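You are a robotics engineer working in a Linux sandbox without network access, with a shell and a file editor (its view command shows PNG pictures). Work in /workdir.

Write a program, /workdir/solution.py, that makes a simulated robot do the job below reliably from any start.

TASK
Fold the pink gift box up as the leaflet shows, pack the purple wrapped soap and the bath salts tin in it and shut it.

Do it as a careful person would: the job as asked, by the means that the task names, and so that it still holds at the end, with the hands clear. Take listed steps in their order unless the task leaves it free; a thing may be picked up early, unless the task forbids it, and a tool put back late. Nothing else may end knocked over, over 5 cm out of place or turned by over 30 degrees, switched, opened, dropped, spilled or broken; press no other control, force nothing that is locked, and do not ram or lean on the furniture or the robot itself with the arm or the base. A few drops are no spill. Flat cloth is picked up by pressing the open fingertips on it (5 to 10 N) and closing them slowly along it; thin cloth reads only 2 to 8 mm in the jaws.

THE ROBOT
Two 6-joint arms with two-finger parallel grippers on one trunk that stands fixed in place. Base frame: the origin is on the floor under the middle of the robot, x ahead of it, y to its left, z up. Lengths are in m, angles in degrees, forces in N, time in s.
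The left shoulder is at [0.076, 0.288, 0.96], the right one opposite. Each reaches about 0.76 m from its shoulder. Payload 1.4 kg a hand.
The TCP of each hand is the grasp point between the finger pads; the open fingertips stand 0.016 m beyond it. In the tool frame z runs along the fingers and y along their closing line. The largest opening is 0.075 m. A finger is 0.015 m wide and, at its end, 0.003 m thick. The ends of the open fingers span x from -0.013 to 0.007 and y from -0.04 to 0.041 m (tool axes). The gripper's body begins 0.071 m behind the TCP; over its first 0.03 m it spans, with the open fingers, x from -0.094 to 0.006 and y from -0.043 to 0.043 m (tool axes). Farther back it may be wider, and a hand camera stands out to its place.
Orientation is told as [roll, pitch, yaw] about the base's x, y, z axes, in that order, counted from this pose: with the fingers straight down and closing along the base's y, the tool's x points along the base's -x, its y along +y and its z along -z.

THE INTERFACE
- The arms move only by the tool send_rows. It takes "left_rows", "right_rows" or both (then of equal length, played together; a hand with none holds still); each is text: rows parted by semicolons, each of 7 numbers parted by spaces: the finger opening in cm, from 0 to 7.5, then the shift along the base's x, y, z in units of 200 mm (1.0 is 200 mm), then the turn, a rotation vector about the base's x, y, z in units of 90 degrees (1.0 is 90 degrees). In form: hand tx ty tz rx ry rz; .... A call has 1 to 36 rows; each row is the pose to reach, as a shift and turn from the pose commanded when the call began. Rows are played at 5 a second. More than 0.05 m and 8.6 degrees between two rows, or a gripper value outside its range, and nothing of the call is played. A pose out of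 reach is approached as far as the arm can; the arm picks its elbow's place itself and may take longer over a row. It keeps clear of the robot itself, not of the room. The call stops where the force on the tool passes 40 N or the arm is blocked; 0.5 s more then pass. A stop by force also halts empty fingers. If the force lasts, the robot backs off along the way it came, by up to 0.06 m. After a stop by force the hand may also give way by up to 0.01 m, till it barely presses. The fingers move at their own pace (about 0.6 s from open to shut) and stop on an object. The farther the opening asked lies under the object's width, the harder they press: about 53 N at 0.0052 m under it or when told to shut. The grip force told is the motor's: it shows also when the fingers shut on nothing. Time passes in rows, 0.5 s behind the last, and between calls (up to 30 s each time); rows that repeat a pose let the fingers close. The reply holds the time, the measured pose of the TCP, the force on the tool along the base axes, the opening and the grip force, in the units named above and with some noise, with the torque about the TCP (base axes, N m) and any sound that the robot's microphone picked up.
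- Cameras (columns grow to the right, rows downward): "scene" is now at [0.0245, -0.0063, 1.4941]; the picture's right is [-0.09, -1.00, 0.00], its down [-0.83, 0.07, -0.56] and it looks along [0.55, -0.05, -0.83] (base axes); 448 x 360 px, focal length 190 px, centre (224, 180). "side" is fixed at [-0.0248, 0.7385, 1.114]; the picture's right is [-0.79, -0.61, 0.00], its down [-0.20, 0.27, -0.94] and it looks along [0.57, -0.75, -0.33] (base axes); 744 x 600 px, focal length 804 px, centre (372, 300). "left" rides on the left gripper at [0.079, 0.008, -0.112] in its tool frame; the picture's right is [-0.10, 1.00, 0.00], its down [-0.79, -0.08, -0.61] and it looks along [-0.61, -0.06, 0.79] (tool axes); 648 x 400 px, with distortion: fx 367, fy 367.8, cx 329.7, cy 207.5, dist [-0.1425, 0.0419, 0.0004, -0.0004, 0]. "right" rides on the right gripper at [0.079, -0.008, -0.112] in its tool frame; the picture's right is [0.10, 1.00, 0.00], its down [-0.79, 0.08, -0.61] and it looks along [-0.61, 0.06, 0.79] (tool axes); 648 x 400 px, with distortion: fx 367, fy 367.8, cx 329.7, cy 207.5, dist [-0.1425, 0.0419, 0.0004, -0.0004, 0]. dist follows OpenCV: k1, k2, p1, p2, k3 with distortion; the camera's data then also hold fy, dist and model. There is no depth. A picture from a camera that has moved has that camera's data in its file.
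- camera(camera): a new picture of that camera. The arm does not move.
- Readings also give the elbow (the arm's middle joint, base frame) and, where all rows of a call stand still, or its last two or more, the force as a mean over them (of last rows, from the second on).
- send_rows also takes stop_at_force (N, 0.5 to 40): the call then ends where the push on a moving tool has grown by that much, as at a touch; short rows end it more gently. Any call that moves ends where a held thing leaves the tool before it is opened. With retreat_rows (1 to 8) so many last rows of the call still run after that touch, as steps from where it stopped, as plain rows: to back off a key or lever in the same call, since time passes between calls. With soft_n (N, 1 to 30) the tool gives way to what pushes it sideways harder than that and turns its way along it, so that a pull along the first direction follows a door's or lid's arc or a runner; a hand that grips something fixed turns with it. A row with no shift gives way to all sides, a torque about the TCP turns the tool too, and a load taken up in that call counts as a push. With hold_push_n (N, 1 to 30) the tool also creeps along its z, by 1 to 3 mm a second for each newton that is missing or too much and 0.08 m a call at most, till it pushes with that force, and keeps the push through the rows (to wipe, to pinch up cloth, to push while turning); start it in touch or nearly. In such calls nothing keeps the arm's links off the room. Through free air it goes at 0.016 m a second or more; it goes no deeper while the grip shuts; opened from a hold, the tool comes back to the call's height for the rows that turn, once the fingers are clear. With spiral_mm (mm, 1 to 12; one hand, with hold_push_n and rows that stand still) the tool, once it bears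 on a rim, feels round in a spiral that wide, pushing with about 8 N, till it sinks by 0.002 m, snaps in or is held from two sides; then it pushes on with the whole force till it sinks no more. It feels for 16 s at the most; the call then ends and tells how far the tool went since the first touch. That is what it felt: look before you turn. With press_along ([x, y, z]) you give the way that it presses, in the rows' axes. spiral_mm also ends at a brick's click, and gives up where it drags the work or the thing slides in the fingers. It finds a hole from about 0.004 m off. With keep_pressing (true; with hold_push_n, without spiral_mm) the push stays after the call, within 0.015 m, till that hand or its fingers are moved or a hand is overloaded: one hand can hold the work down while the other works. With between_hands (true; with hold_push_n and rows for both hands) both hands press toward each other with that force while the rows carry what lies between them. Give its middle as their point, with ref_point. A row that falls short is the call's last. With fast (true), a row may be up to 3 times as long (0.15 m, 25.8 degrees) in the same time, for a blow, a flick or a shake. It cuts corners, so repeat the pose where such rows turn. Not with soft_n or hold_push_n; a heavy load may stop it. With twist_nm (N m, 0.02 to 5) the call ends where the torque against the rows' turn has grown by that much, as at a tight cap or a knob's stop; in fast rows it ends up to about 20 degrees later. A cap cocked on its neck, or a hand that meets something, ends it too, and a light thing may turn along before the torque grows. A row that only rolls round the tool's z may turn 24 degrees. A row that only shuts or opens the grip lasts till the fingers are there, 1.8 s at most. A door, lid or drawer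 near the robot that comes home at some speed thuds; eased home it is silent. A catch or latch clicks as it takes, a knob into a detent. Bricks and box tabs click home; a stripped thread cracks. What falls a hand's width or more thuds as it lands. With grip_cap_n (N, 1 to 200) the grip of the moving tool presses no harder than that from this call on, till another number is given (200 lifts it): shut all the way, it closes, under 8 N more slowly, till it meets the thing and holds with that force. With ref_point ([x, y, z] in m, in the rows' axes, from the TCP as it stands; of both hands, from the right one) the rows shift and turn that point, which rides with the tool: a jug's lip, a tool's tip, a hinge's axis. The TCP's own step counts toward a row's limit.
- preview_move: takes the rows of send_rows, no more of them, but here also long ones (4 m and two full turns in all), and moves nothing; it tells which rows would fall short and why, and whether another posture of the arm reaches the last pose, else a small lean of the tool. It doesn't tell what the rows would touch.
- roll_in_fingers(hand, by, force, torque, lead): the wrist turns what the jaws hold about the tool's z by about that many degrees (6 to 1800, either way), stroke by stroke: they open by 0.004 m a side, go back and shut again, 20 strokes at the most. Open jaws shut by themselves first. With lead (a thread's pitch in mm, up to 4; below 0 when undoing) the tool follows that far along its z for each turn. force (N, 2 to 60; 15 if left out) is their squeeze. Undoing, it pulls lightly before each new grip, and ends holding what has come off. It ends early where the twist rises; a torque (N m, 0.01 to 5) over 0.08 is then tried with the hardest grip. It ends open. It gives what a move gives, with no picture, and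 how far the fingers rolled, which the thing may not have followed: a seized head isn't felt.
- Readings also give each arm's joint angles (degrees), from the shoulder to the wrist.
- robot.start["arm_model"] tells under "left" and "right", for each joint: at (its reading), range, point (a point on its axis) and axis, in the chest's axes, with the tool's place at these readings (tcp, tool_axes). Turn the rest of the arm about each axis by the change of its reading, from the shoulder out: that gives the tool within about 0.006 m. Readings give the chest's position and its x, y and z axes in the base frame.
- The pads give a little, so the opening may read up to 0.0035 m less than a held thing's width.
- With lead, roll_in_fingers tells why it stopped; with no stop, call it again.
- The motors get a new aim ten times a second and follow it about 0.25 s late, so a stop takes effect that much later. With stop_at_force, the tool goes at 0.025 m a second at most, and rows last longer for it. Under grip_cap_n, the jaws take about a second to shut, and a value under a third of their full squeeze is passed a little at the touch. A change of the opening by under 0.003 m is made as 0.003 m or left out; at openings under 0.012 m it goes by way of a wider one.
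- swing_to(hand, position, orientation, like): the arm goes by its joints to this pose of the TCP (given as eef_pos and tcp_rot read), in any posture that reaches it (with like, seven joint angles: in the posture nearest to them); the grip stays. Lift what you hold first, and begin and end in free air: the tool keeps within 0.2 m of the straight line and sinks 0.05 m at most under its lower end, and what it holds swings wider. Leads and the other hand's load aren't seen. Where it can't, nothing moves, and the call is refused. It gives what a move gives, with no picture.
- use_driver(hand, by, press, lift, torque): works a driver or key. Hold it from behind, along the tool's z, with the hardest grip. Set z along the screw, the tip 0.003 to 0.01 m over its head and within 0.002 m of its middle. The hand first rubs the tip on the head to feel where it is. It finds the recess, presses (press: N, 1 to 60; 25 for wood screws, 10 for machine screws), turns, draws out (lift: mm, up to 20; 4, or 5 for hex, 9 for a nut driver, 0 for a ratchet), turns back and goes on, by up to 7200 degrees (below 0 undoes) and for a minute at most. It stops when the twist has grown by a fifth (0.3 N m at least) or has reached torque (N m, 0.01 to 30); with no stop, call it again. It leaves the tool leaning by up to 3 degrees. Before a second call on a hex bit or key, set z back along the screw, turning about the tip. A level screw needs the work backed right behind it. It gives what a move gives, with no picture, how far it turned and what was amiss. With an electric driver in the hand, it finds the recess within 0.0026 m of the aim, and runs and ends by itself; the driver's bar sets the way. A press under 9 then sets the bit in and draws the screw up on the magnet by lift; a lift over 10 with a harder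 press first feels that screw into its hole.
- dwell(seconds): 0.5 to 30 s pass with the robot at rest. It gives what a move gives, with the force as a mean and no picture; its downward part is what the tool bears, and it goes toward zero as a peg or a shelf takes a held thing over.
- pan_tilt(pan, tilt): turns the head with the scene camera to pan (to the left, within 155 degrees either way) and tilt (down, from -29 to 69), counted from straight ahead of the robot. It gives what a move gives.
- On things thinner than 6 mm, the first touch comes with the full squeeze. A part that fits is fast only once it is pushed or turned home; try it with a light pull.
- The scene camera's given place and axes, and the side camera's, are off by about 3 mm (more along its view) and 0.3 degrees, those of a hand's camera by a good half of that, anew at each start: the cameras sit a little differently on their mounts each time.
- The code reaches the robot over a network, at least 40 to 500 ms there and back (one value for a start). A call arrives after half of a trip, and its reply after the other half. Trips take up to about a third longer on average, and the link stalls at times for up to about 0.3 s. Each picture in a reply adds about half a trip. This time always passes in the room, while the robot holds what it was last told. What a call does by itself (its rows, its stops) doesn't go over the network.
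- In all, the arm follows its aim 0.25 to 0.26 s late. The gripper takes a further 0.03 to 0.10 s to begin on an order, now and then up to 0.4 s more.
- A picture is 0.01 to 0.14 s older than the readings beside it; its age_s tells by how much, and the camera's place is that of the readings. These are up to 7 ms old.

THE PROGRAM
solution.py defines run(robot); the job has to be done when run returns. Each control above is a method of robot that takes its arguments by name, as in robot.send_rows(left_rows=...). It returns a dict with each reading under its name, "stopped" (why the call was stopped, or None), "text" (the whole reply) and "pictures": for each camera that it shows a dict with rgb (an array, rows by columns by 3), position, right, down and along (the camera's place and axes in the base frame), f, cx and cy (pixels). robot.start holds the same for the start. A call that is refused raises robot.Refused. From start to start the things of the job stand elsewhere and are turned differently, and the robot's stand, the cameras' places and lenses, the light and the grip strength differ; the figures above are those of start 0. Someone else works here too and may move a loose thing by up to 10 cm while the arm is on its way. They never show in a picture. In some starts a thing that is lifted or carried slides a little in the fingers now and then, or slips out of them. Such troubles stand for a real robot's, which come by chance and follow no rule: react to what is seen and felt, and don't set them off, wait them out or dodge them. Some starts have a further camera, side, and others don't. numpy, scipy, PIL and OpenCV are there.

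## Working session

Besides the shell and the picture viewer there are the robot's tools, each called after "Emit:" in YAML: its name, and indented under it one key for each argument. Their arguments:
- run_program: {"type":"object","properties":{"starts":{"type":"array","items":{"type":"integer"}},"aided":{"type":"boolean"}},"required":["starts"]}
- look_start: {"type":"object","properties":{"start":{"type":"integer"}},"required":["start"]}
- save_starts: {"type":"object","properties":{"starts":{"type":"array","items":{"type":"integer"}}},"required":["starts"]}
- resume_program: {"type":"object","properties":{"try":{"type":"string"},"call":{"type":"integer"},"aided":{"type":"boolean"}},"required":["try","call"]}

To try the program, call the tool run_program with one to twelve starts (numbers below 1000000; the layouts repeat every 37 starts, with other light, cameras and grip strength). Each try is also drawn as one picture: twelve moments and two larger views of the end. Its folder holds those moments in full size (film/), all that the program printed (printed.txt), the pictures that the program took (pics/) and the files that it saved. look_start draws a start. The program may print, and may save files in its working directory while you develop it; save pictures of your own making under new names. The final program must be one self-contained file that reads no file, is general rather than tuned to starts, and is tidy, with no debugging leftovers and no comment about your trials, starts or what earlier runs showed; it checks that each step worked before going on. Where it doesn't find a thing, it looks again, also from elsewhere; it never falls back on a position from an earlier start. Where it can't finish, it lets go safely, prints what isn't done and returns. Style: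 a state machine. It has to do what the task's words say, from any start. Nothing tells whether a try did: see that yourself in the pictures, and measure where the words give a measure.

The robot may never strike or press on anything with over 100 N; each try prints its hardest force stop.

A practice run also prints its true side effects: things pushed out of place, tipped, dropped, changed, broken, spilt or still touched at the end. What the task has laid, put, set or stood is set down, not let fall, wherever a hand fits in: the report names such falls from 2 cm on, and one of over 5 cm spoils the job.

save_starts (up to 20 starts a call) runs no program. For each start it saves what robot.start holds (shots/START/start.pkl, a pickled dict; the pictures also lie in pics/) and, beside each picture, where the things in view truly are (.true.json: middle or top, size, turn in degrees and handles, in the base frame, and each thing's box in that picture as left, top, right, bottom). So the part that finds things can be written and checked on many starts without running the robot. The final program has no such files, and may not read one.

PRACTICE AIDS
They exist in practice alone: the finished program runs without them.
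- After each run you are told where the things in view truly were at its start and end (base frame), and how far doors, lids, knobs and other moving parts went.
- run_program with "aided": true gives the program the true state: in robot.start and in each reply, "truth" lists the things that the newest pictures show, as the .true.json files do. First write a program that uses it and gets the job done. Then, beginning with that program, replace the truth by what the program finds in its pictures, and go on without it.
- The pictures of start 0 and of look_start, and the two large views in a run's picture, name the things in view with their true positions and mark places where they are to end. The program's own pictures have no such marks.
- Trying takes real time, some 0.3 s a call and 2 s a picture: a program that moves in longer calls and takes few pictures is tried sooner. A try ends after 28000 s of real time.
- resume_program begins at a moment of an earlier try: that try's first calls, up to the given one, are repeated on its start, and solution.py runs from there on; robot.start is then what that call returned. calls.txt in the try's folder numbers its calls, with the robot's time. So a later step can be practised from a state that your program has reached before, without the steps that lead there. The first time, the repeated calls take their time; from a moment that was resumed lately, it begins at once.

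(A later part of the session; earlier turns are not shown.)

```bash
cd /workdir/dev; cat base.py armmodel.py rob.py box.py body.py
```

```text
import copy
import numpy as np
import cv2
from scipy.spatial import cKDTree
from scipy.spatial.transform import Rotation
np.set_printoptions(precision=4, suppress=True, linewidth=220)
HANDS = ('left', 'right')
DOWN = np.diag([-1.0, 1.0, -1.0])
EX, EY, EZ = np.eye(3)

def unit(v):
    v = np.asarray(v, float); return v / np.linalg.norm(v)
def turn(v):
    return cv2.Rodrigues(np.asarray(v, float))[0]
def rotvec(R):
    return Rotation.from_matrix(R).as_rotvec()
def frame(R=np.eye(3), p=(0, 0, 0)):
    T = np.eye(4); T[:3, :3] = R; T[:3, 3] = p; return T
def inv(T):
    return frame(T[:3, :3].T, -T[:3, :3].T @ T[:3, 3])
def apply(T, P):
    return np.asarray(P, float) @ T[:3, :3].T + T[:3, 3]
def about(point, axis, angle):
    R = turn(np.asarray(axis, float) * angle); return frame(R, point - R @ point)
def from_rpy(a):
    return Rotation.from_euler('xyz', a, degrees=True).as_matrix() @ DOWN
def to_rpy(R):
    return Rotation.from_matrix(R @ DOWN).as_euler('xyz', degrees=True)
def flat(x, y, yaw, z=0.7215):
    return frame(turn(EZ * yaw), (x, y, z))
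def gap(A, B):
    return np.r_[A[:3, 3] - B[:3, 3], rotvec(A[:3, :3] @ B[:3, :3].T)]

class Chain:
    """Kinematics of one arm."""
    def __init__(s, model, chest):
        k = [i for i, (lo, hi) in enumerate(model['range']) if hi > lo]
        s.used = k
        s.q0 = np.radians(model['at'])[k]
        s.lo, s.hi = np.radians(model['range'])[k].T
        s.point = np.array(model['point'])[k] + chest
        s.axis = np.array([unit(model['axis'][i]) for i in k])
        u, _, vt = np.linalg.svd(np.array(model['tool_axes']).T)
        s.tool = frame(u @ vt, np.array(model['tcp']) + chest)
    def adjusted(s, x):
        """The chain with joint offsets x[:6], a tool offset x[6:12] and a base offset x[12:18]."""
        c = copy.copy(s); W = frame(turn(x[15:18]), x[12:15])
        c.q0 = s.q0 - x[:6]; c.point = apply(W, s.point); c.axis = s.axis @ W[:3, :3].T
        c.tool = W @ s.tool @ frame(turn(x[9:12]), x[6:9])
        return c
    def links(s, q):
        T = np.eye(4); out = []
        for p, a, d in zip(s.point, s.axis, q - s.q0):
            T = T @ about(p, a, d); out.append(T)
        return out
    def fk(s, q):
        return s.links(q)[-1] @ s.tool
    def jac(s, q):
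        L = s.links(q); T = L[-1] @ s.tool
        A = np.array([M[:3, :3] @ a for M, a in zip(L, s.axis)])
        P = np.array([apply(M, p) for M, p in zip(L, s.point)])
        return T, np.hstack([np.cross(A, T[:3, 3] - P), A]).T
    def solve(s, T):
        """Joint angles for many poses at once, and by how much (m) the wrist is out of reach."""
        T = np.asarray(T); o, up = s.point[0], s.axis[0] * np.sign(s.axis[0, 2])
        n0, a5, a6 = s.axis[1], s.axis[4], s.axis[5]; r0 = np.cross(n0, up)
        wrist = s.point[5] + a6 * ((s.point[4] - s.point[5]) @ a6)
        p = (np.r_[s.point[1:4], [wrist]] - o) @ (r0 + 1j * up)
        M = T @ inv(s.tool); R = M[:, :3, :3]; w = R @ wrist + M[:, :3, 3] - o; roll = R @ a6
        az = np.arctan2(w @ n0, w @ r0); c, n = np.cos(az)[:, None], np.sin(az)[:, None]
        r, side = c * r0 + n * n0, c * n0 - n * r0
        five = np.cross(side, roll) * np.sign(np.cross(n0, a6) @ a5); five /= np.linalg.norm(five, axis=1)[:, None] + 1e-12
        pitch = (np.sum(five * r, 1) + 1j * five @ up) / (a5 @ (r0 + 1j * up))
        d = np.sum(w * r, 1) + 1j * w @ up - (p[3] - p[2]) * pitch - p[0]
        l1, l2 = abs(p[1] - p[0]), abs(p[2] - p[1])
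        upper = d / abs(d) * np.exp(1j * np.arccos(np.clip((l1 ** 2 + abs(d) ** 2 - l2 ** 2) / (2 * l1 * abs(d)), -1, 1))) * l1
        u, f = upper / (p[1] - p[0]), (d - upper) / (p[2] - p[1])
        signed = lambda a, b, axis: np.arctan2(np.sum(np.cross(a, b) * axis, -1), np.sum(a * b, -1))
        q5 = signed(np.cross(five, side), roll, five) - signed(np.cross(a5, n0), a6, a5)
        dq = np.c_[az * np.sign(s.axis[0, 2]), -np.angle(u), -np.angle(f / u), -np.angle(pitch / f), q5, signed(five, R @ a5, roll)]
        mid = (s.lo + s.hi) / 2
        return (s.q0 + dq - mid + np.pi) % (2 * np.pi) - np.pi + mid, np.maximum(abs(d) - l1 - l2, 0)
    def margin(s, T):
        q, out = s.solve(T)
        return np.degrees(np.minimum(q - s.lo - np.radians([0, 0, 20, 0, 15, 0]), s.hi - q - np.radians([0, 0, 0, 0, 15, 0])).min(1)) - 1000 * out
    def ik(s, goal, q, its=30):
        q = q.copy(); w = np.array([1, 1, 1, .2, .2, .2])
        for _ in range(its):
            T, J = s.jac(q); e = gap(goal, T) * w
            if np.linalg.norm(e) < 2e-5: break
            J = J * w[:, None]
            d = np.linalg.solve(J.T @ J + 1e-5 * np.eye(6), J.T @ e)
            q = np.clip(q + d * min(1, 0.4 / np.abs(d).max()), s.lo, s.hi)
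        return q, np.linalg.norm(e)

class Picture:
    def __init__(s, d):
        s.rgb = d['rgb']
        u, _, vt = np.linalg.svd(np.array([d['right'], d['down'], d['along']], float).T)
        s.pose = frame(u @ vt, d['position'])
        s.f = np.array([d['f'], d.get('fy', d['f'])]); s.c = np.array([d['cx'], d['cy']]) - 0.5
        s.k = np.array(d.get('dist', np.zeros(5)), float)
        s.h, s.w = s.rgb.shape[:2]
    def project(s, P):
        """P in the camera's frame."""
        z = np.maximum(P[..., 2], 1e-3); x, y = P[..., 0] / z, P[..., 1] / z
        r2 = np.minimum(x * x + y * y, 4.0); k1, k2, p1, p2, k3 = s.k
        g = 1 + r2 * (k1 + r2 * (k2 + r2 * k3))
        return np.stack([x * g + 2 * p1 * x * y + p2 * (r2 + 2 * x * x), y * g + p1 * (r2 + 2 * y * y) + 2 * p2 * x * y], -1) * s.f + s.c
    def rays(s, uv):
        K = np.array([[s.f[0], 0, s.c[0]], [0, s.f[1], s.c[1]], [0, 0, 1]])
        n = cv2.undistortPointsIter(np.asarray(uv, float).reshape(-1, 1, 2), K, s.k, None, None, (3, 20, 1e-6))[:, 0]
        return np.c_[n, np.ones(len(n))]
    def sample(s, img, uv):
        uv = np.asarray(uv, np.float32)
        return cv2.remap(img, uv[..., 0], uv[..., 1], cv2.INTER_LINEAR, borderMode=cv2.BORDER_REPLICATE)
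    def inside(s, uv, m=2):
        return (uv[..., 0] > m) & (uv[..., 0] < s.w - 1 - m) & (uv[..., 1] > m) & (uv[..., 1] < s.h - 1 - m)
ARM_MODEL = {'left': {'at': [35.88, 24.3, 0.0, 85.16, 69.92, 89.56, 35.57], 'range': [[-148.0, 173.0], [-88.0, 118.0], [0.0, 0.0], [2.0, 175.0], [-88.0, 88.0], [2.0, 178.0], [-118.0, 118.0]], 'point': [[0.06, 0.3, -0.0409], [0.0762, 0.2883, 0.0], [0.0762, 0.2883, 0.0], [0.1642, 0.2246, 0.2406], [0.3676, 0.0775, 0.2155], [0.4002, 0.0539, 0.142], [0.3684, 0.0766, 0.1062]], 'axis': [[0.0, 0.0, -1.0], [0.5861, 0.8102, 0.0], [0.0, 0.0, 0.0], [0.5861, 0.8102, 0.0], [0.5861, 0.8102, 0.0], [0.8102, -0.5861, 0.0107], [-0.0042, 0.0125, 0.9999]], 'slides': [False, False, False, False, False, False, False], 'tcp': [0.3249, 0.0752, -0.0249], 'tool_axes': [[-1.0, 0.0055, -0.0043], [0.0056, 0.9999, -0.0124], [0.0042, -0.0125, -0.9999]]}, 'right': {'at': [-43.75, 23.88, 0.0, 85.7, 69.75, 90.5, -43.62], 'range': [[-148.0, 173.0], [-88.0, 118.0], [0.0, 0.0], [2.0, 175.0], [-88.0, 88.0], [2.0, 178.0], [-118.0, 118.0]], 'point': [[0.06, -0.3, -0.0409], [0.0745, -0.3138, 0.0], [0.0745, -0.3138, 0.0], [0.1517, -0.3877, 0.2414], [0.3329, -0.5612, 0.2159], [0.3621, -0.5892, 0.1423], [0.3336, -0.5624, 0.1066]], 'axis': [[0.0, 0.0, 1.0], [0.6915, 0.7224, 0.0], [0.0, 0.0, 0.0], [0.6915, 0.7224, 0.0], [0.6915, 0.7224, 0.0], [-0.7224, 0.6914, -0.0118], [0.0025, -0.0145, -0.9999]], 'slides': [False, False, False, False, False, False, False], 'tcp': [0.29, -0.5642, -0.0245], 'tool_axes': [[-1.0, 0.0022, -0.0025], [0.0022, 0.9999, -0.0145], [0.0025, -0.0145, -0.9999]]}}
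import time, pickle
LAG = np.radians([0.25, 0.8, 0.5, 0.5, 0.45, 0.38])
KP = np.array([80, 80, 80, 10, 10, 10.0])
TIP = np.array([0, 0, 0.016])
LOG = []
OUT = open('out.txt', 'w')
def P(*a): print(*a, file=OUT, flush=True)
def fm(v): return ','.join(str(int(round(x))) for x in v)
def tool(B, tip, yaw, lean=(0, 0), at=TIP):
    """tip in mm (box frame), yaw in deg (direction of the hand's body in box frame), lean: wrist displaced toward (x,y) by that many degrees."""
    R = B[:3, :3] @ turn(np.radians([-lean[1], lean[0], 0])) @ turn(EZ * np.radians(yaw)) @ DOWN
    return frame(R, apply(B, np.array(tip) / 1000) - R @ at)
class Rob:
    def __init__(s, robot, dq=None):
        s.r = robot; s.last = robot.start; s.n = 0; s.log = LOG; s.unsure = set(); s.truth = {}
        s.model = ARM_MODEL
        s.chain = {h: Chain(s.model[h], np.array([0, 0, 0.96])) for h in HANDS}
        s.real = {h: s.chain[h].adjusted(dq[h]) if dq else s.chain[h] for h in HANDS}
        s.cmd = {h: s.read(h) for h in HANDS}
        s.aim = {h: s.true(h) for h in HANDS}
        s.lag = {h: np.zeros(6) for h in HANDS}
        s.push = {h: np.zeros(3) for h in HANDS}; s.at = {h: TIP for h in HANDS}
        s.grip = {h: min(0.075, s.last[h + '_grip_width']) for h in HANDS}
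        s.note(robot.start); s.B = np.eye(4); s.k = 0
    def note(s, r):
        for t in r.get('truth', []): s.truth[t['name'].replace('pink gift box ', '')] = t
    def read(s, h): return frame(from_rpy(s.last[h + '_tcp_rot']), s.last[h + '_eef_pos'])
    def q(s, h): return s.chain[h].ik(s.read(h), np.radians(s.last[h + '_joint angles'])[s.chain[h].used])[0]
    def true(s, h): return s.real[h].fk(s.q(h))
    def call(s, name, **k):
        t = time.time(); r = getattr(s.r, name)(**k); s.n += 1
        if 'left_eef_pos' in r: s.last = r
        s.note(r)
        s.log.append((name, k, {a: b for a, b in r.items() if a != 'pictures'}, {h: s.cmd[h].copy() for h in HANDS}))
        extra = [l for l in r['text'].split('\n') if l.split(':')[0].split('_')[0] not in ('time', 'left', 'right', 'chest position', 'chest axes', 'head pan, tilt', 'taken') and 'joints allow' not in l and 'stops so far' not in l and not l.startswith('stopped')]
        if name != 'camera' and (extra or r.get('stopped')): P(f'#{s.n} {name} stopped={str(r.get("stopped"))[:70]}', extra or '')
        return r
    def shoot(s, cam, name=None):
        r = s.call('camera', camera=cam); d = r['pictures'][cam]
        s.log[-1][2]['pic'] = d; s.log[-1][2]['state'] = {a: b for a, b in s.last.items() if a != 'pictures'}
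        if name is not None:
            s.k += 1; im = d['rgb'][..., ::-1].copy(); cv2.putText(im, f'{s.k} {name}', (5, 20), 0, 0.7, (0, 0, 255), 2); cv2.imwrite(f'my_{s.k:03d}_{cam}.jpg', im)
        return Picture(d)
    def angles(s):
        return ' '.join(f"{''.join(w[0] for w in k.split()) if k != 'lid' else k}={t['now']:.0f}" for k, t in sorted(s.truth.items()) if 'now' in t and abs(t['now']) > 2.5)
    def box(s):
        t = s.truth['pink gift box']; c = np.array(t['centre']); a = np.radians(t['yaw'])
        return flat(c[0], c[1], a)
    def sync(s, h, T):
        q, _ = s.real[h].ik(T, s.q(h)); C = s.chain[h].fk(q)
        s.call('swing_to', hand=h, position=C[:3, 3].tolist(), orientation=to_rpy(C[:3, :3]).tolist())
        s.cmd[h] = C; s.aim[h] = T; s.lag[h] = np.zeros(6); s.show([h])
    def show(s, hands):
        t = s.truth.get('pink gift box'); line = f'#{s.n}'
        for h in hands:
            T = s.true(h); tip = apply(inv(s.B), apply(T, TIP)) * 1000; e = tip - apply(inv(s.B), apply(s.aim[h], TIP)) * 1000
            line += f' |{h[0]} {fm(tip)} e {fm(e)} F {fm(s.B[:3, :3].T @ s.last[h + "_force"])} w{s.last[h + "_grip_width"]*1000:.0f}'
        P(line, '|', s.angles(), '|', fm(apply(inv(s.B), t['centre']) * 1000), int(t['yaw']), t['tilt'] or '')
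    def move(s, goals, step=0.03, astep=6.0, hold=0, quiet=False, **k):
        """goals: hand -> list of T or dict(T=, grip=, push=)"""
        paths = {h: [] for h in goals}
        cur = {h: dict(T=s.aim[h], grip=s.grip[h], push=s.push[h]) for h in goals}
        for i in range(max(len(g) for g in goals.values())):
            tg = {h: g[min(i, len(g) - 1)] for h, g in goals.items()}
            tg = {h: {**cur[h], **(t if isinstance(t, dict) else dict(T=t))} for h, t in tg.items()}
            g = {h: gap(tg[h]['T'] @ frame(p=TIP), cur[h]['T'] @ frame(p=TIP)) for h in goals}
            n = int(np.ceil(max(max(np.linalg.norm(v[:3]) / step, np.degrees(np.linalg.norm(v[3:])) / astep, np.linalg.norm(tg[h]['push'] - cur[h]['push']) / 3, 1e-6) for h, v in g.items())))
            for h in goals:
                A = cur[h]['T'] @ frame(p=TIP)
                paths[h] += [(frame(turn(g[h][3:] * j / n) @ A[:3, :3], A[:3, 3] + g[h][:3] * j / n) @ frame(p=-TIP), tg[h]['grip'], cur[h]['push'] + (np.array(tg[h]['push']) - cur[h]['push']) * j / n) for j in range(1, n + 1)]
                cur[h] = tg[h]; cur[h]['push'] = np.array(cur[h]['push'], float)
        cmds = {}
        for h in goals:
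            paths[h] += [paths[h][-1]] * hold
            ch = s.real[h]; q = ch.solve([s.aim[h]])[0][0]; cmds[h] = []; bad = False
            for T, g, F in paths[h]:
                (q1,), (e,) = ch.solve([T]); e += np.abs(np.clip(q1, ch.lo, ch.hi) - q1).max()
                if e > 1e-3 and not bad: bad = True; P('UNREACHABLE', h, round(e, 3), np.degrees(q1).round())
                q1 = np.clip(q1, ch.lo, ch.hi)
                s.lag[h] = np.clip(s.lag[h] + 3 * (q1 - q), -LAG, LAG); q = q1
                Tq, J = ch.jac(q)
                qc = q + s.lag[h] + J.T @ np.r_[F, np.cross(Tq[:3, :3] @ s.at[h], F)] / KP
                cmds[h].append((s.chain[h].fk(np.clip(qc, ch.lo + 0.03, ch.hi - 0.03)), g))
            s.aim[h], s.grip[h], s.push[h] = paths[h][-1]
        for a in range(0, len(next(iter(paths.values()))), 36):
            args = {}
            for h in goals:
                A = s.cmd[h]
                args[h + '_rows'] = '; '.join(' '.join(f'{x:.5f}' for x in [g * 100, *(gap(T, A) / np.repeat([0.2, np.pi / 2], 3))]) for T, g in cmds[h][a:a + 36])
                s.cmd[h] = cmds[h][a:a + 36][-1][0]
            r = s.call('send_rows', **args, **k)
            if r['stopped'] or 'out of reach' in r['text']:
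                for h in goals: s.cmd[h] = s.read(h); s.aim[h] = s.true(h); s.push[h] = np.zeros(3); s.unsure.add(h)
                break
        if not quiet: s.show(list(goals))
        return r
    def save(s): pickle.dump(s.log, open('log.pkl', 'wb'))
def _cal(dq, mp, mr, bp, br):
    B = flat(0.4622, 0.098, np.radians(-13.6))
    W = B @ inv(frame(turn(np.radians(br)), np.array(bp) / 1000)) @ inv(B)
    return np.r_[np.radians(dq), np.array(mp) / 1000, np.radians(mr), W[:3, 3], rotvec(W[:3, :3])]
DQ0 = {'left': _cal([0.2, -0.3, 1.7, 1.6, 1.4, 2.5], [0.8, -0.8, -1.2], [-0.1, 0, 0], [-15.8, -2.7, -2.1], [-0.3, 0.5, 0.38]),
       'right': _cal([-0.1, 0.2, 0.6, 0.3, -0.2, 0.3], [-0.2, -0.5, 1.5], [0, -0.1, 0], [-5.8, -0.6, -1.9], [0.46, 0.99, 0.01])}
# panel: parent, hinge point in the flat blank (mm), outward direction, outline in the flat blank (mm)
def _mirror(pts): return [(-x, y) for x, y in pts]
def _sym(pts): return pts + _mirror(pts)[::-1]
PANELS = {'base': (None, (0, 0), (0, 1), _sym([(81.5, -71.5), (81.5, 71.5)])),
    'front wall': ('base', (0, -71.5), (0, -1), _sym([(81.5, -122.6), (81.5, -71.5)])),
    'wall top': ('front wall', (0, -122.6), (0, -1), _sym([(78, -129.3), (78.5, -122.6)])),
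    'inner wall': ('wall top', (0, -129.3), (0, -1), _sym([(28, -177.5), (28.5, -180), (60.5, -180), (61, -177.5), (76, -177.5), (78, -129.3)])),
    'back wall': ('base', (0, 71.5), (0, 1), _sym([(81, 71.5), (81, 122.7)])),
    'lid': ('back wall', (0, 122.7), (0, 1), _sym([(77.1, 122.7), (77.1, 255.6)])),
    'lid flap': ('lid', (0, 255.6), (0, 1), _sym([(72, 255.6), (61, 298)]))}
for _name, _m in (('right', 1), ('left', -1)):
    _f = lambda pts: pts if _m > 0 else _mirror(pts)[::-1]
    PANELS[_name + ' side'] = ('base', (81.5 * _m, 0), (_m, 0), _f([(81.5, -68.2), (132.7, -68.2), (132.7, 68.2), (81.5, 68.2)]))
    PANELS[_name + ' front ear'] = (_name + ' side', (107.8 * _m, -68.2), (0, -1), _f([(84.3, -68.2), (84.3, -126.5), (121, -126.5), (131.3, -106.5), (131.3, -68.2)]))
    PANELS[_name + ' back ear'] = (_name + ' side', (107.8 * _m, 68.2), (0, 1), _f([(131.3, 68.2), (131.3, 106), (121, 126.5), (84.3, 126.5), (84.3, 68.2)]))
    PANELS[_name + ' lid wing'] = ('lid', (77.1 * _m, 205), (_m, 0), _f([(77.1, 128.5), (86, 131), (96, 140), (105, 151), (113, 163), (120.5, 176), (120.5, 233), (77.1, 248)]))
def crease(name):
    """Frame of a crease in the flat blank: x outward, y along the crease, z up."""
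    _, p, u, _ = PANELS[name]; u = np.r_[u, 0.0]
    return frame(np.array([u, np.cross(EZ, u), EZ]).T, np.r_[p, 0] / 1000)
def bend(deg): return frame(turn(-EY * np.radians(deg)))
def folded(name, angles):
    if name == 'base': return np.eye(4)
    C = crease(name)
    return folded(PANELS[name][0], angles) @ C @ bend(angles.get(name, 0.0)) @ inv(C)
def hinge(B, name, angles): return B @ folded(PANELS[name][0], angles) @ crease(name)
def hand_points(w):
    """Points (tool frame) on the surface of a hand with opening w."""
    pts = []
    for z, x0, x1, t in ((16, -5, 5, 3), (8, -8, 5.5, 5), (0, -11, 6, 7), (-10, -15, 6.5, 10), (-20, -20, 7, 13), (-30, -28, 7.5, 16), (-40, -38, 8, 19), (-52, -60, 8, 23), (-65, -90, 8, 27)):
        for x in np.linspace(x0, x1, 2 + int((x1 - x0) / 22)):
            for m in (1, -1): pts += [(x, m * w * 500, z), (x, m * min(w * 500 + t, 50), z)]
    pts += [(x, y, z) for x in (-94, -69, -44, -19, 6) for y in (-44, -22, 0, 22, 44) for z in (-71, -92)]
    pts += [(-44 + 30 * np.cos(a), 30 * np.sin(a), z) for a in np.arange(8) * np.pi / 4 for z in (-120, -150, -175, -197)]
    pts += [(82 + x, y, -122 + z) for x, z in ((-20, 0), (20, 0), (0, 20), (0, -20)) for y in (-22, 22)] + [(x, 0, -126) for x in (0, 20, 40)]
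    return np.array(pts) / 1000
```

```bash
cd /workdir/dev; cat prim.py plan.py
```

```text
def hand(H, phi, tau, flip, p, at=TIP):
    """Hand in the plane that stands at phi on the crease H, tilted along the crease by tau; its point `at` at p (mm, crease frame)."""
    F = bend(phi)[:3, :3]; t = np.radians(tau)
    z = -(np.cos(t) * F[:, 0] + np.sin(t) * F[:, 1]); y = flip * F[:, 2]
    R = H[:3, :3] @ np.array([np.cross(y, z), y, z]).T
    return frame(R, apply(H, np.array(p, float) / 1000) - R @ at)
def outer(flip, w): return TIP + [0, -flip * w / 2, 0]
def polar(r, a, y=0, off=0):
    a = np.radians(a); return (r * np.cos(a) - off * np.sin(a), y, r * np.sin(a) + off * np.cos(a))
class Job(Rob):
    def go(s, h, *g, **k): return s.move({h: list(g)}, **{'quiet': True, **k})
    def look(s, label=None, cam='side'):
        s.shoot(cam, label); s.A = {k: t['now'] for k, t in s.truth.items() if 'now' in t}
        t = s.truth['pink gift box']
        return f"{s.angles()} | box {fm(apply(inv(s.B), t['centre']) * 1000)} {t['yaw']:.0f} {t['tilt'] or ''}"
    def rebox(s):
        s.look(); s.shoot('scene'); s.A = {k: t['now'] for k, t in s.truth.items() if 'now' in t}
        t = s.truth['pink gift box']; c = np.array(t['centre']); a = np.radians(t['yaw']); B = flat(c[0], c[1], a)
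        tilt = t['tilt'] if t['tilt'] > 3 else 0; B0 = rolled(np.eye(4), tilt, 0)
        m, r = [B0[:3, 3]], [c]
        for k, t in s.truth.items():
            if k in ('left side', 'right side', 'front wall', 'back wall', 'lid') and 'pivot' in t:
                m.append(hinge(B0, k, s.A)[:3, 3]); r.append(t['pivot'])
        m, r = np.array(m)[:, :2] @ [1, 1j], np.array(r)[:, :2] @ [1, 1j]
        y = np.angle(np.sum((r - r.mean()) * np.conj(m - m.mean()))) if len(m) > 3 else a
        c = r.mean() - m.mean() * np.exp(1j * y)
        s.tilt = tilt; s.F = flat(c.real, c.imag, y); s.B = s.F @ B0
        if tilt: s.A.update({'back wall': tilt, 'lid': 0})
        P('box', np.round([c.real, c.imag, np.degrees(y)], 4), s.angles()); return s.B
    def H(s, name, **a): return hinge(s.B, name, {**s.A, **a})
    def at_now(s, h, H, at): return apply(inv(H), apply(s.true(h), at)) * 1000
    def settle(s, h, tol=0.0006, n=4):
        T = s.aim[h]; qg, _ = s.real[h].ik(T, s.q(h))
        for i in range(n):
            if np.linalg.norm(apply(s.true(h), TIP) - apply(T, TIP)) < tol: break
            q = s.q(h); e = qg - q; qc = s.chain[h].ik(s.cmd[h], q)[0]
            same = e * (qc - q) > 0; size = np.where(same, np.clip(np.abs(qc - q), 0.6 * LAG, 1.5 * LAG), 0.8 * LAG)
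            s.lag[h] = np.where(np.abs(e) > np.radians(0.04), np.sign(e) * size, 0.5 * (qc - q))
            s.go(h, T, hold=0)
    def hold(s, h, p, yaw, lean, f=22, high=90):
        s.at[h] = TIP
        s.go(h, dict(T=tool(s.B, (*p, high), yaw, lean), grip=0.0), tool(s.B, (*p, 12), yaw, lean))
        s.go(h, tool(s.B, (*p, 1.5), yaw, lean), dict(push=-f * EZ), step=0.005)
    def unhold(s, h, up=0.1):
        s.go(h, dict(push=np.zeros(3)), frame(p=EZ * up) @ s.aim[h])
    def lift(s, h, H, r, y, flip, w=0.04, phi=85, tau=0, top=45, f=6, fp=0.6, down=4):
        F = lambda x, z: H[:3, :3] @ [x, 0, z]
        at = s.at[h] = outer(flip, w); now = lambda: s.at_now(h, H, at)
        t = lambda x, z, p=phi: hand(H, p, tau, flip, (x, y, z), at)
        s.go(h, dict(T=t(r + 6, 70), grip=w), t(r + 6, 12)); s.go(h, t(r + 5, -1), dict(push=F(0, -down)), step=0.004); P('down', now().round(1))
        s.go(h, t(r - 1, -1), dict(push=F(-f - 1, -down)), step=0.003); P('catch', now().round(1))
        s.go(h, *[dict(T=t(r * np.cos(a), -1 + r * np.sin(a)), push=F(-f * np.cos(a) - fp * np.sin(a) * min(1, a / 0.3), -f * np.sin(a) + fp * np.cos(a) * min(1, a / 0.3))) for a in np.radians(np.arange(0, top + 1, 5))], step=0.006, hold=1)
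        P('lift', top, now().round(1), s.look())
        a = np.radians(top)
        s.go(h, dict(T=t((r + 12) * np.cos(a), (r + 12) * np.sin(a)), push=F(0, 0)), t(r + 12, 30), step=0.008); P('free', s.look())
    def scoop(s, h, H, a0, a1, r, y, flip, w=0.04, phi=60, tau=0, f=1.0, d=18):
        """Outer pad under the raised edge, then up along the arc."""
        F = lambda x, z: H[:3, :3] @ [x, 0, z]
        at = s.at[h] = outer(flip, w); c, n = np.cos(np.radians(phi)), np.sin(np.radians(phi))
        t = lambda x, z: hand(H, phi, tau, flip, (x, y, z), at)
        def pt(a):
            x, _, z = polar(r, a, 0, -1.5); k = min(d, (z - 1) / n); return x - k * c, z - k * n
        x, z = pt(a0)
        s.go(h, dict(T=t(x + 25, z + 25), grip=w), t(x + 12, z), step=0.01)
        s.go(h, t(x, z), *[dict(T=t(*pt(a)), push=F(-n, c) * f) for a in np.linspace(a0, a1, 8)[1:]], step=0.005, hold=1)
        P('scoop', s.at_now(h, H, at).round(1), np.round(pt(a1), 1), s.look())
        s.go(h, dict(T=t(*pt((a0 + a1) / 2)), push=F(0, 0)), t(x + 15, z + 15), t(x + 15, 70), step=0.01); P('free', s.look())
    def pinch(s, h, H, a0, phi, tau, flip, y, L=51, rg=27, w=0.05, up=50):
        """Self-aligning grasp of a flap that rests at a0; ends with the flap at phi."""
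        s.at[h] = TIP
        def pose(a, w): return hand(H, phi, tau, flip, polar(rg, a, y, 1.5), TIP + [0, flip * w / 2, 0])
        need = lambda a: ((L - rg) * np.sin(np.radians(phi - a)) + 3) / 1000
        w = max(w, need(a0) + 0.02); T = pose(a0, need(a0))
        s.go(h, dict(T=T @ frame(p=(0, 0, -up / 1000)), grip=w)); s.go(h, T, step=0.012)
        s.go(h, dict(grip=need(a0) + 0.002), hold=1)
        s.go(h, *[dict(T=pose(a, need(a)), grip=need(a) if a < phi else 0.0) for a in np.linspace(a0, phi, 4)[1:]], step=0.004, hold=3)
        s.G = inv(H @ bend(phi)) @ pose(phi, 0.003)
        if s.last['stopped']: s.go(h, dict(T=pose(phi, 0.003), grip=0.0), step=0.004, hold=3)
    def swing(s, h, H, *angles, push=-1.5 * EZ, **k):
        a0 = np.degrees(np.arctan2(*(inv(H) @ s.aim[h] @ inv(s.G))[[2, 0], 0])); a0 += 360 * (a0 < -90); path = []
        for a1 in angles:
            path += list(np.linspace(a0, a1, int(abs(a1 - a0) / 4) + 2)[1:]); a0 = a1
        s.go(h, *[dict(T=H @ bend(a) @ s.G, push=push) for a in path], **k)
    def drop(s, h, w=0.025, up=0.05):
        s.go(h, dict(grip=w, push=np.zeros(3)), hold=2); s.go(h, s.aim[h] @ frame(p=(0, 0, -up)), step=0.015)
    def wrench(s, h): return f"F {fm(s.last[h + '_force'])} M {s.last[h + '_wrist_torque']} w {s.last[h + '_grip_width'] * 1000:.1f}"
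    def carry(s, h, B, lift=0.002):
        T = s.aim[h]; U = frame(p=EZ * lift)
        s.go(h, dict(T=U @ T, push=np.zeros(3)), U @ B @ inv(s.B) @ T, B @ inv(s.B) @ T, step=0.012, astep=3); s.B = B
    def choose(s, H, angles, y, hands=HANDS, taus=range(-50, 51, 10), rg=27, flips=(1, -1)):
        best = []
        for h in hands:
            for flip in flips:
                for tau in taus:
                    T = [hand(H, a, tau, flip, polar(rg, a, y)) for a in angles]; T += [t @ frame(p=(0, 0, -0.04)) for t in T[:1]]
                    m = s.real[h].margin(T).min(); best.append((min(m, 20) - abs(tau) / 6 + 0.01 * m, m, h, tau, flip))
        _, m, h, tau, flip = max(best); P('== chose', h, tau, flip, round(m)); return h, tau, flip
    def to(s, h, T):
        """Joint-space transit at a safe height."""
        A = s.aim[h]; top = max(0.86, A[2, 3], T[2, 3]); up = lambda M: frame(M[:3, :3], (*M[:2, 3], top))
        q0, q1 = s.real[h].solve([up(A), up(T)])[0]
        s.go(h, up(A), *[s.real[h].fk(q0 + (q1 - q0) * t) for t in np.linspace(0, 1, 8)[1:]], T)
    def drag(s, h, goal, yaw, lean=(0, 0), p=(0, 0), f=8):
        s.at[h] = TIP; B = s.B; T = tool(B, (*p, 1), yaw, lean); T1 = tool(goal, (*p, 1), yaw, lean); d = T1[:3, 3] - T[:3, 3]
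        s.go(h, dict(T=tool(B, (*p, 50), yaw, lean), grip=0.075), tool(B, (*p, 10), yaw, lean)); s.go(h, T, dict(push=-f * EZ), step=0.004)
        s.go(h, dict(push=-f * EZ + 0.45 * f * unit(d)), T1, step=0.01, astep=2); s.show([h])
        s.go(h, dict(push=-0.4 * f * EZ), dict(push=0 * EZ), tool(goal, (*p, 60), yaw, lean), step=0.015)
        P('dragged', s.look(), 'goal', fm(apply(inv(B), goal[:3, 3]) * 1000)); s.rebox()
TABLE = 0.72
def spin(axis, angles):
    """Rotation matrices about one axis for many angles."""
    K = np.cross(np.eye(3), axis); a = np.asarray(angles)[..., None, None]
    return np.eye(3) + np.sin(a) * K + (1 - np.cos(a)) * (K @ K)
def place(T, P):
    return np.asarray(P) @ np.swapaxes(T[..., :3, :3], -1, -2) + T[..., None, :3, 3]
def all_links(c, q):
    T = np.eye(4); out = []
    for p, a, d in zip(c.point, c.axis, (q - c.q0).T):
        M = np.tile(np.eye(4), (len(d), 1, 1)); M[:, :3, :3] = spin(a, d); M[:, :3, 3] = p - M[:, :3, :3] @ p
        T = T @ M; out.append(T)
    return out
def arm_cloud(c, q, w):
    L = all_links(c, q); H = hand_points(w)
    wrist = c.point[5] + c.axis[5] * ((c.point[4] - c.point[5]) @ c.axis[5]); out = unit(c.axis[4] * ((c.point[4] - wrist) @ c.axis[4]))
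    fore = [c.point[2] + (c.point[3] - c.point[2]) * t for t in (0, 0.2, 0.4, 0.6, 0.8, 1)]
    P = np.concatenate([place(L[5] @ c.tool, H), place(L[3], [wrist + out * 0.035, wrist + out * 0.06]), place(L[2], fore)], 1)
    return P, np.r_[np.zeros(len(H)), 0.033, 0.033, [0.038] * 5, 0.045], np.r_[H[:, 2] > -0.045, np.zeros(8, bool)]
def slab(T, lo, hi):
    lo, hi = np.array(lo, float), np.array(hi, float)
    return inv(T @ frame(p=(lo + hi) / 2)), (hi - lo) / 2
def slab_gap(block, P):
    d = np.abs(P @ block[0][:3, :3].T + block[0][:3, 3]) - block[1]
    return np.linalg.norm(np.maximum(d, 0), axis=-1) + np.minimum(d.max(-1), 0)
def family(name):
    return {name}.union(*[family(k) for k, v in PANELS.items() if v[0] == name])
def panel_slabs(B, A, skip=()):
    return [slab(B @ folded(k, A), np.r_[np.min(v[3], 0), -1.5] / 1000, np.r_[np.max(v[3], 0), 1.5] / 1000) for k, v in PANELS.items() if k not in skip]
TRUNK = slab(np.eye(4), (-0.2, -0.15, 0.3), (0.125, 0.15, 1.5))
class Planner(Job):
    def furniture(s): return [s.table] + s.things
    def quality(s, h, T, w, panels=(), fingers=False, other=None):
        """Per pose: 1 and more is comfortable, below 0 is impossible."""
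        c = s.real[h]; T = np.asarray(T); q = c.solve(T)[0]; score = np.minimum(c.margin(T) / 10, (np.radians(160) - q[:, 2]) / 0.2); ok = np.flatnonzero(score > -0.2)
        if not len(ok): return score
        P, r, tip = arm_cloud(c, q[ok], w); room = [(slab_gap(TRUNK, P) - r - 0.005).min(1) / 0.025]
        room += [(np.linalg.norm(P[:, :-6, :2] - c.point[0, :2], axis=-1) - r[:-6] - 0.1).min(1) / 0.03]
        room += [(slab_gap(b, P) - r - 0.004).min(1) / 0.02 for b in s.things]
        room += [(slab_gap(s.table, P) - r - 0.003 + tip * (not fingers)).min(1) / 0.012] + [((slab_gap(b, P) - r - np.where(tip, 0.003, 0.008)) / np.where(tip, 0.005, 0.01)).min(1) for b in panels]
        score[ok] = np.minimum(score[ok], np.min(room, 0))
        if other is not None: score[ok] = np.minimum(score[ok], s.apart(h, q[ok], w, other))
        return score
    def cloud(s, h, T=None, w=None):
        P, r, _ = arm_cloud(s.real[h], s.real[h].solve([s.aim[h] if T is None else T])[0], s.grip[h] if w is None else w)
        return cKDTree(P[0, :-8]), P[0, -8:], r[-8:]
    def apart(s, h, q, w, other):
        P, r, _ = arm_cloud(s.real[h], q, w); tree, C, R = other
        d = np.minimum(tree.query(P, distance_upper_bound=0.15)[0], (np.linalg.norm(P[:, :, None] - C, axis=-1) - R).min(-1)) - r
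        return (d.min(1) - 0.014) / 0.02
    def rank(s, options, w, panels=()):
        """options: dicts with h, poses, cost. Best first."""
        for h in HANDS:
            mine = [o for o in options if o['h'] == h]
            if not mine: continue
            q = s.quality(h, np.concatenate([o['poses'] for o in mine]), w, panels)
            for o, v in zip(mine, np.split(q, np.cumsum([len(o['poses']) for o in mine])[:-1])):
                turns = np.abs(np.diff(s.real[h].solve(o['poses'])[0], axis=0)).max(initial=0) if v.min() > 0 else 0
                o['room'] = v.min() if turns < 2.0 else -1; o['score'] = min(o['room'], 1) + 0.05 * min(o['room'], 3) - o.get('cost', 0)
        return sorted(options, key=lambda o: -o['score'])
    def pair(s, holds, works, w):
        best = (-9, None, None)
        for a in [o for o in holds if o['room'] > 0][:40]:
            mine = [o for o in works if o['h'] != a['h'] and o['room'] > 0][:12]
            if not mine or a['score'] + mine[0]['score'] <= best[0]: continue
            other = s.cloud(a['h'], a['poses'][-1], 0.003)
            for b in mine:
                if a['score'] + b['score'] <= best[0]: break
                room = s.apart(b['h'], s.real[b['h']].solve(b['poses'])[0], w, other).min()
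                score = a['score'] + b['score'] + 2 * min(room - 1, 0)
                if room > 0 and score > best[0]: best = (score, a, b)
        return best
    def transit(s, h, T, w=None):
        """Through free air to T."""
        if h in s.unsure: s.unsure.discard(h); s.sync(h, s.aim[h])
        c = s.real[h]; w = s.grip[h] if w is None else w; wide = max(w, s.grip[h]); panels = panel_slabs(s.B, s.A); other = s.cloud(OTHER[h])
        q0, q1 = c.solve([s.aim[h], T])[0]; rng = np.random.default_rng(0)
        poses = lambda q: all_links(c, q)[-1] @ c.tool
        line = lambda *qs: np.concatenate([np.linspace(a, b, int(np.abs(b - a) @ [8, 8, 8, 4, 4, 3]) + 3)[1:] for a, b in zip(qs, qs[1:])])
        rate = lambda q: s.quality(h, poses(q), wide, panels, True, other)
        need = min(1, rate(np.array([q0, q1])).min() - 0.05); best = (-9, None)
        raised = lambda M, z: c.solve([frame(p=EZ * z) @ M])[0][0]
        routes = [()] + [(raised(s.aim[h], a), raised(T, b)) for a, b in ((0.04, 0.04), (0.08, 0.08), (0.02, 0.1), (0.1, 0.02), (0.14, 0.14))]
        home = c.solve([HOME[h]])[0][0]
        for i in range(150):
            t = np.sort(rng.uniform(0, 1, 2)); pull = rng.uniform(0, 0.8) * np.array([1, 1, 1, 1, 1, 0])
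            routes.append(tuple(q + (home - q) * pull + rng.normal(0, 0.15, 6) + [0, -0.15, -0.1, 0, 0, 0] for q in q0 + t[:, None] * (q1 - q0)))
        for via in routes:
            path = line(q0, *via, q1); room = rate(path).min()
            if room > best[0]: best = (room, path)
            if room >= need: break
        if best[0] < min(need, 0.3): P('== POOR TRANSIT', h, round(best[0], 2), round(need, 2))
        s.go(h, *[dict(T=M, grip=w) for M in poses(best[1])], step=0.04, astep=7.5)
    def park(s, h):
        if np.abs(s.aim[h] - HOME[h]).max() > 0.01: s.transit(h, HOME[h])
OTHER = dict(zip(HANDS, HANDS[::-1]))
HOME = {h: frame(DOWN, (0.30, 0.42 * m, 0.95)) for h, m in zip(HANDS, (1, -1))}
```

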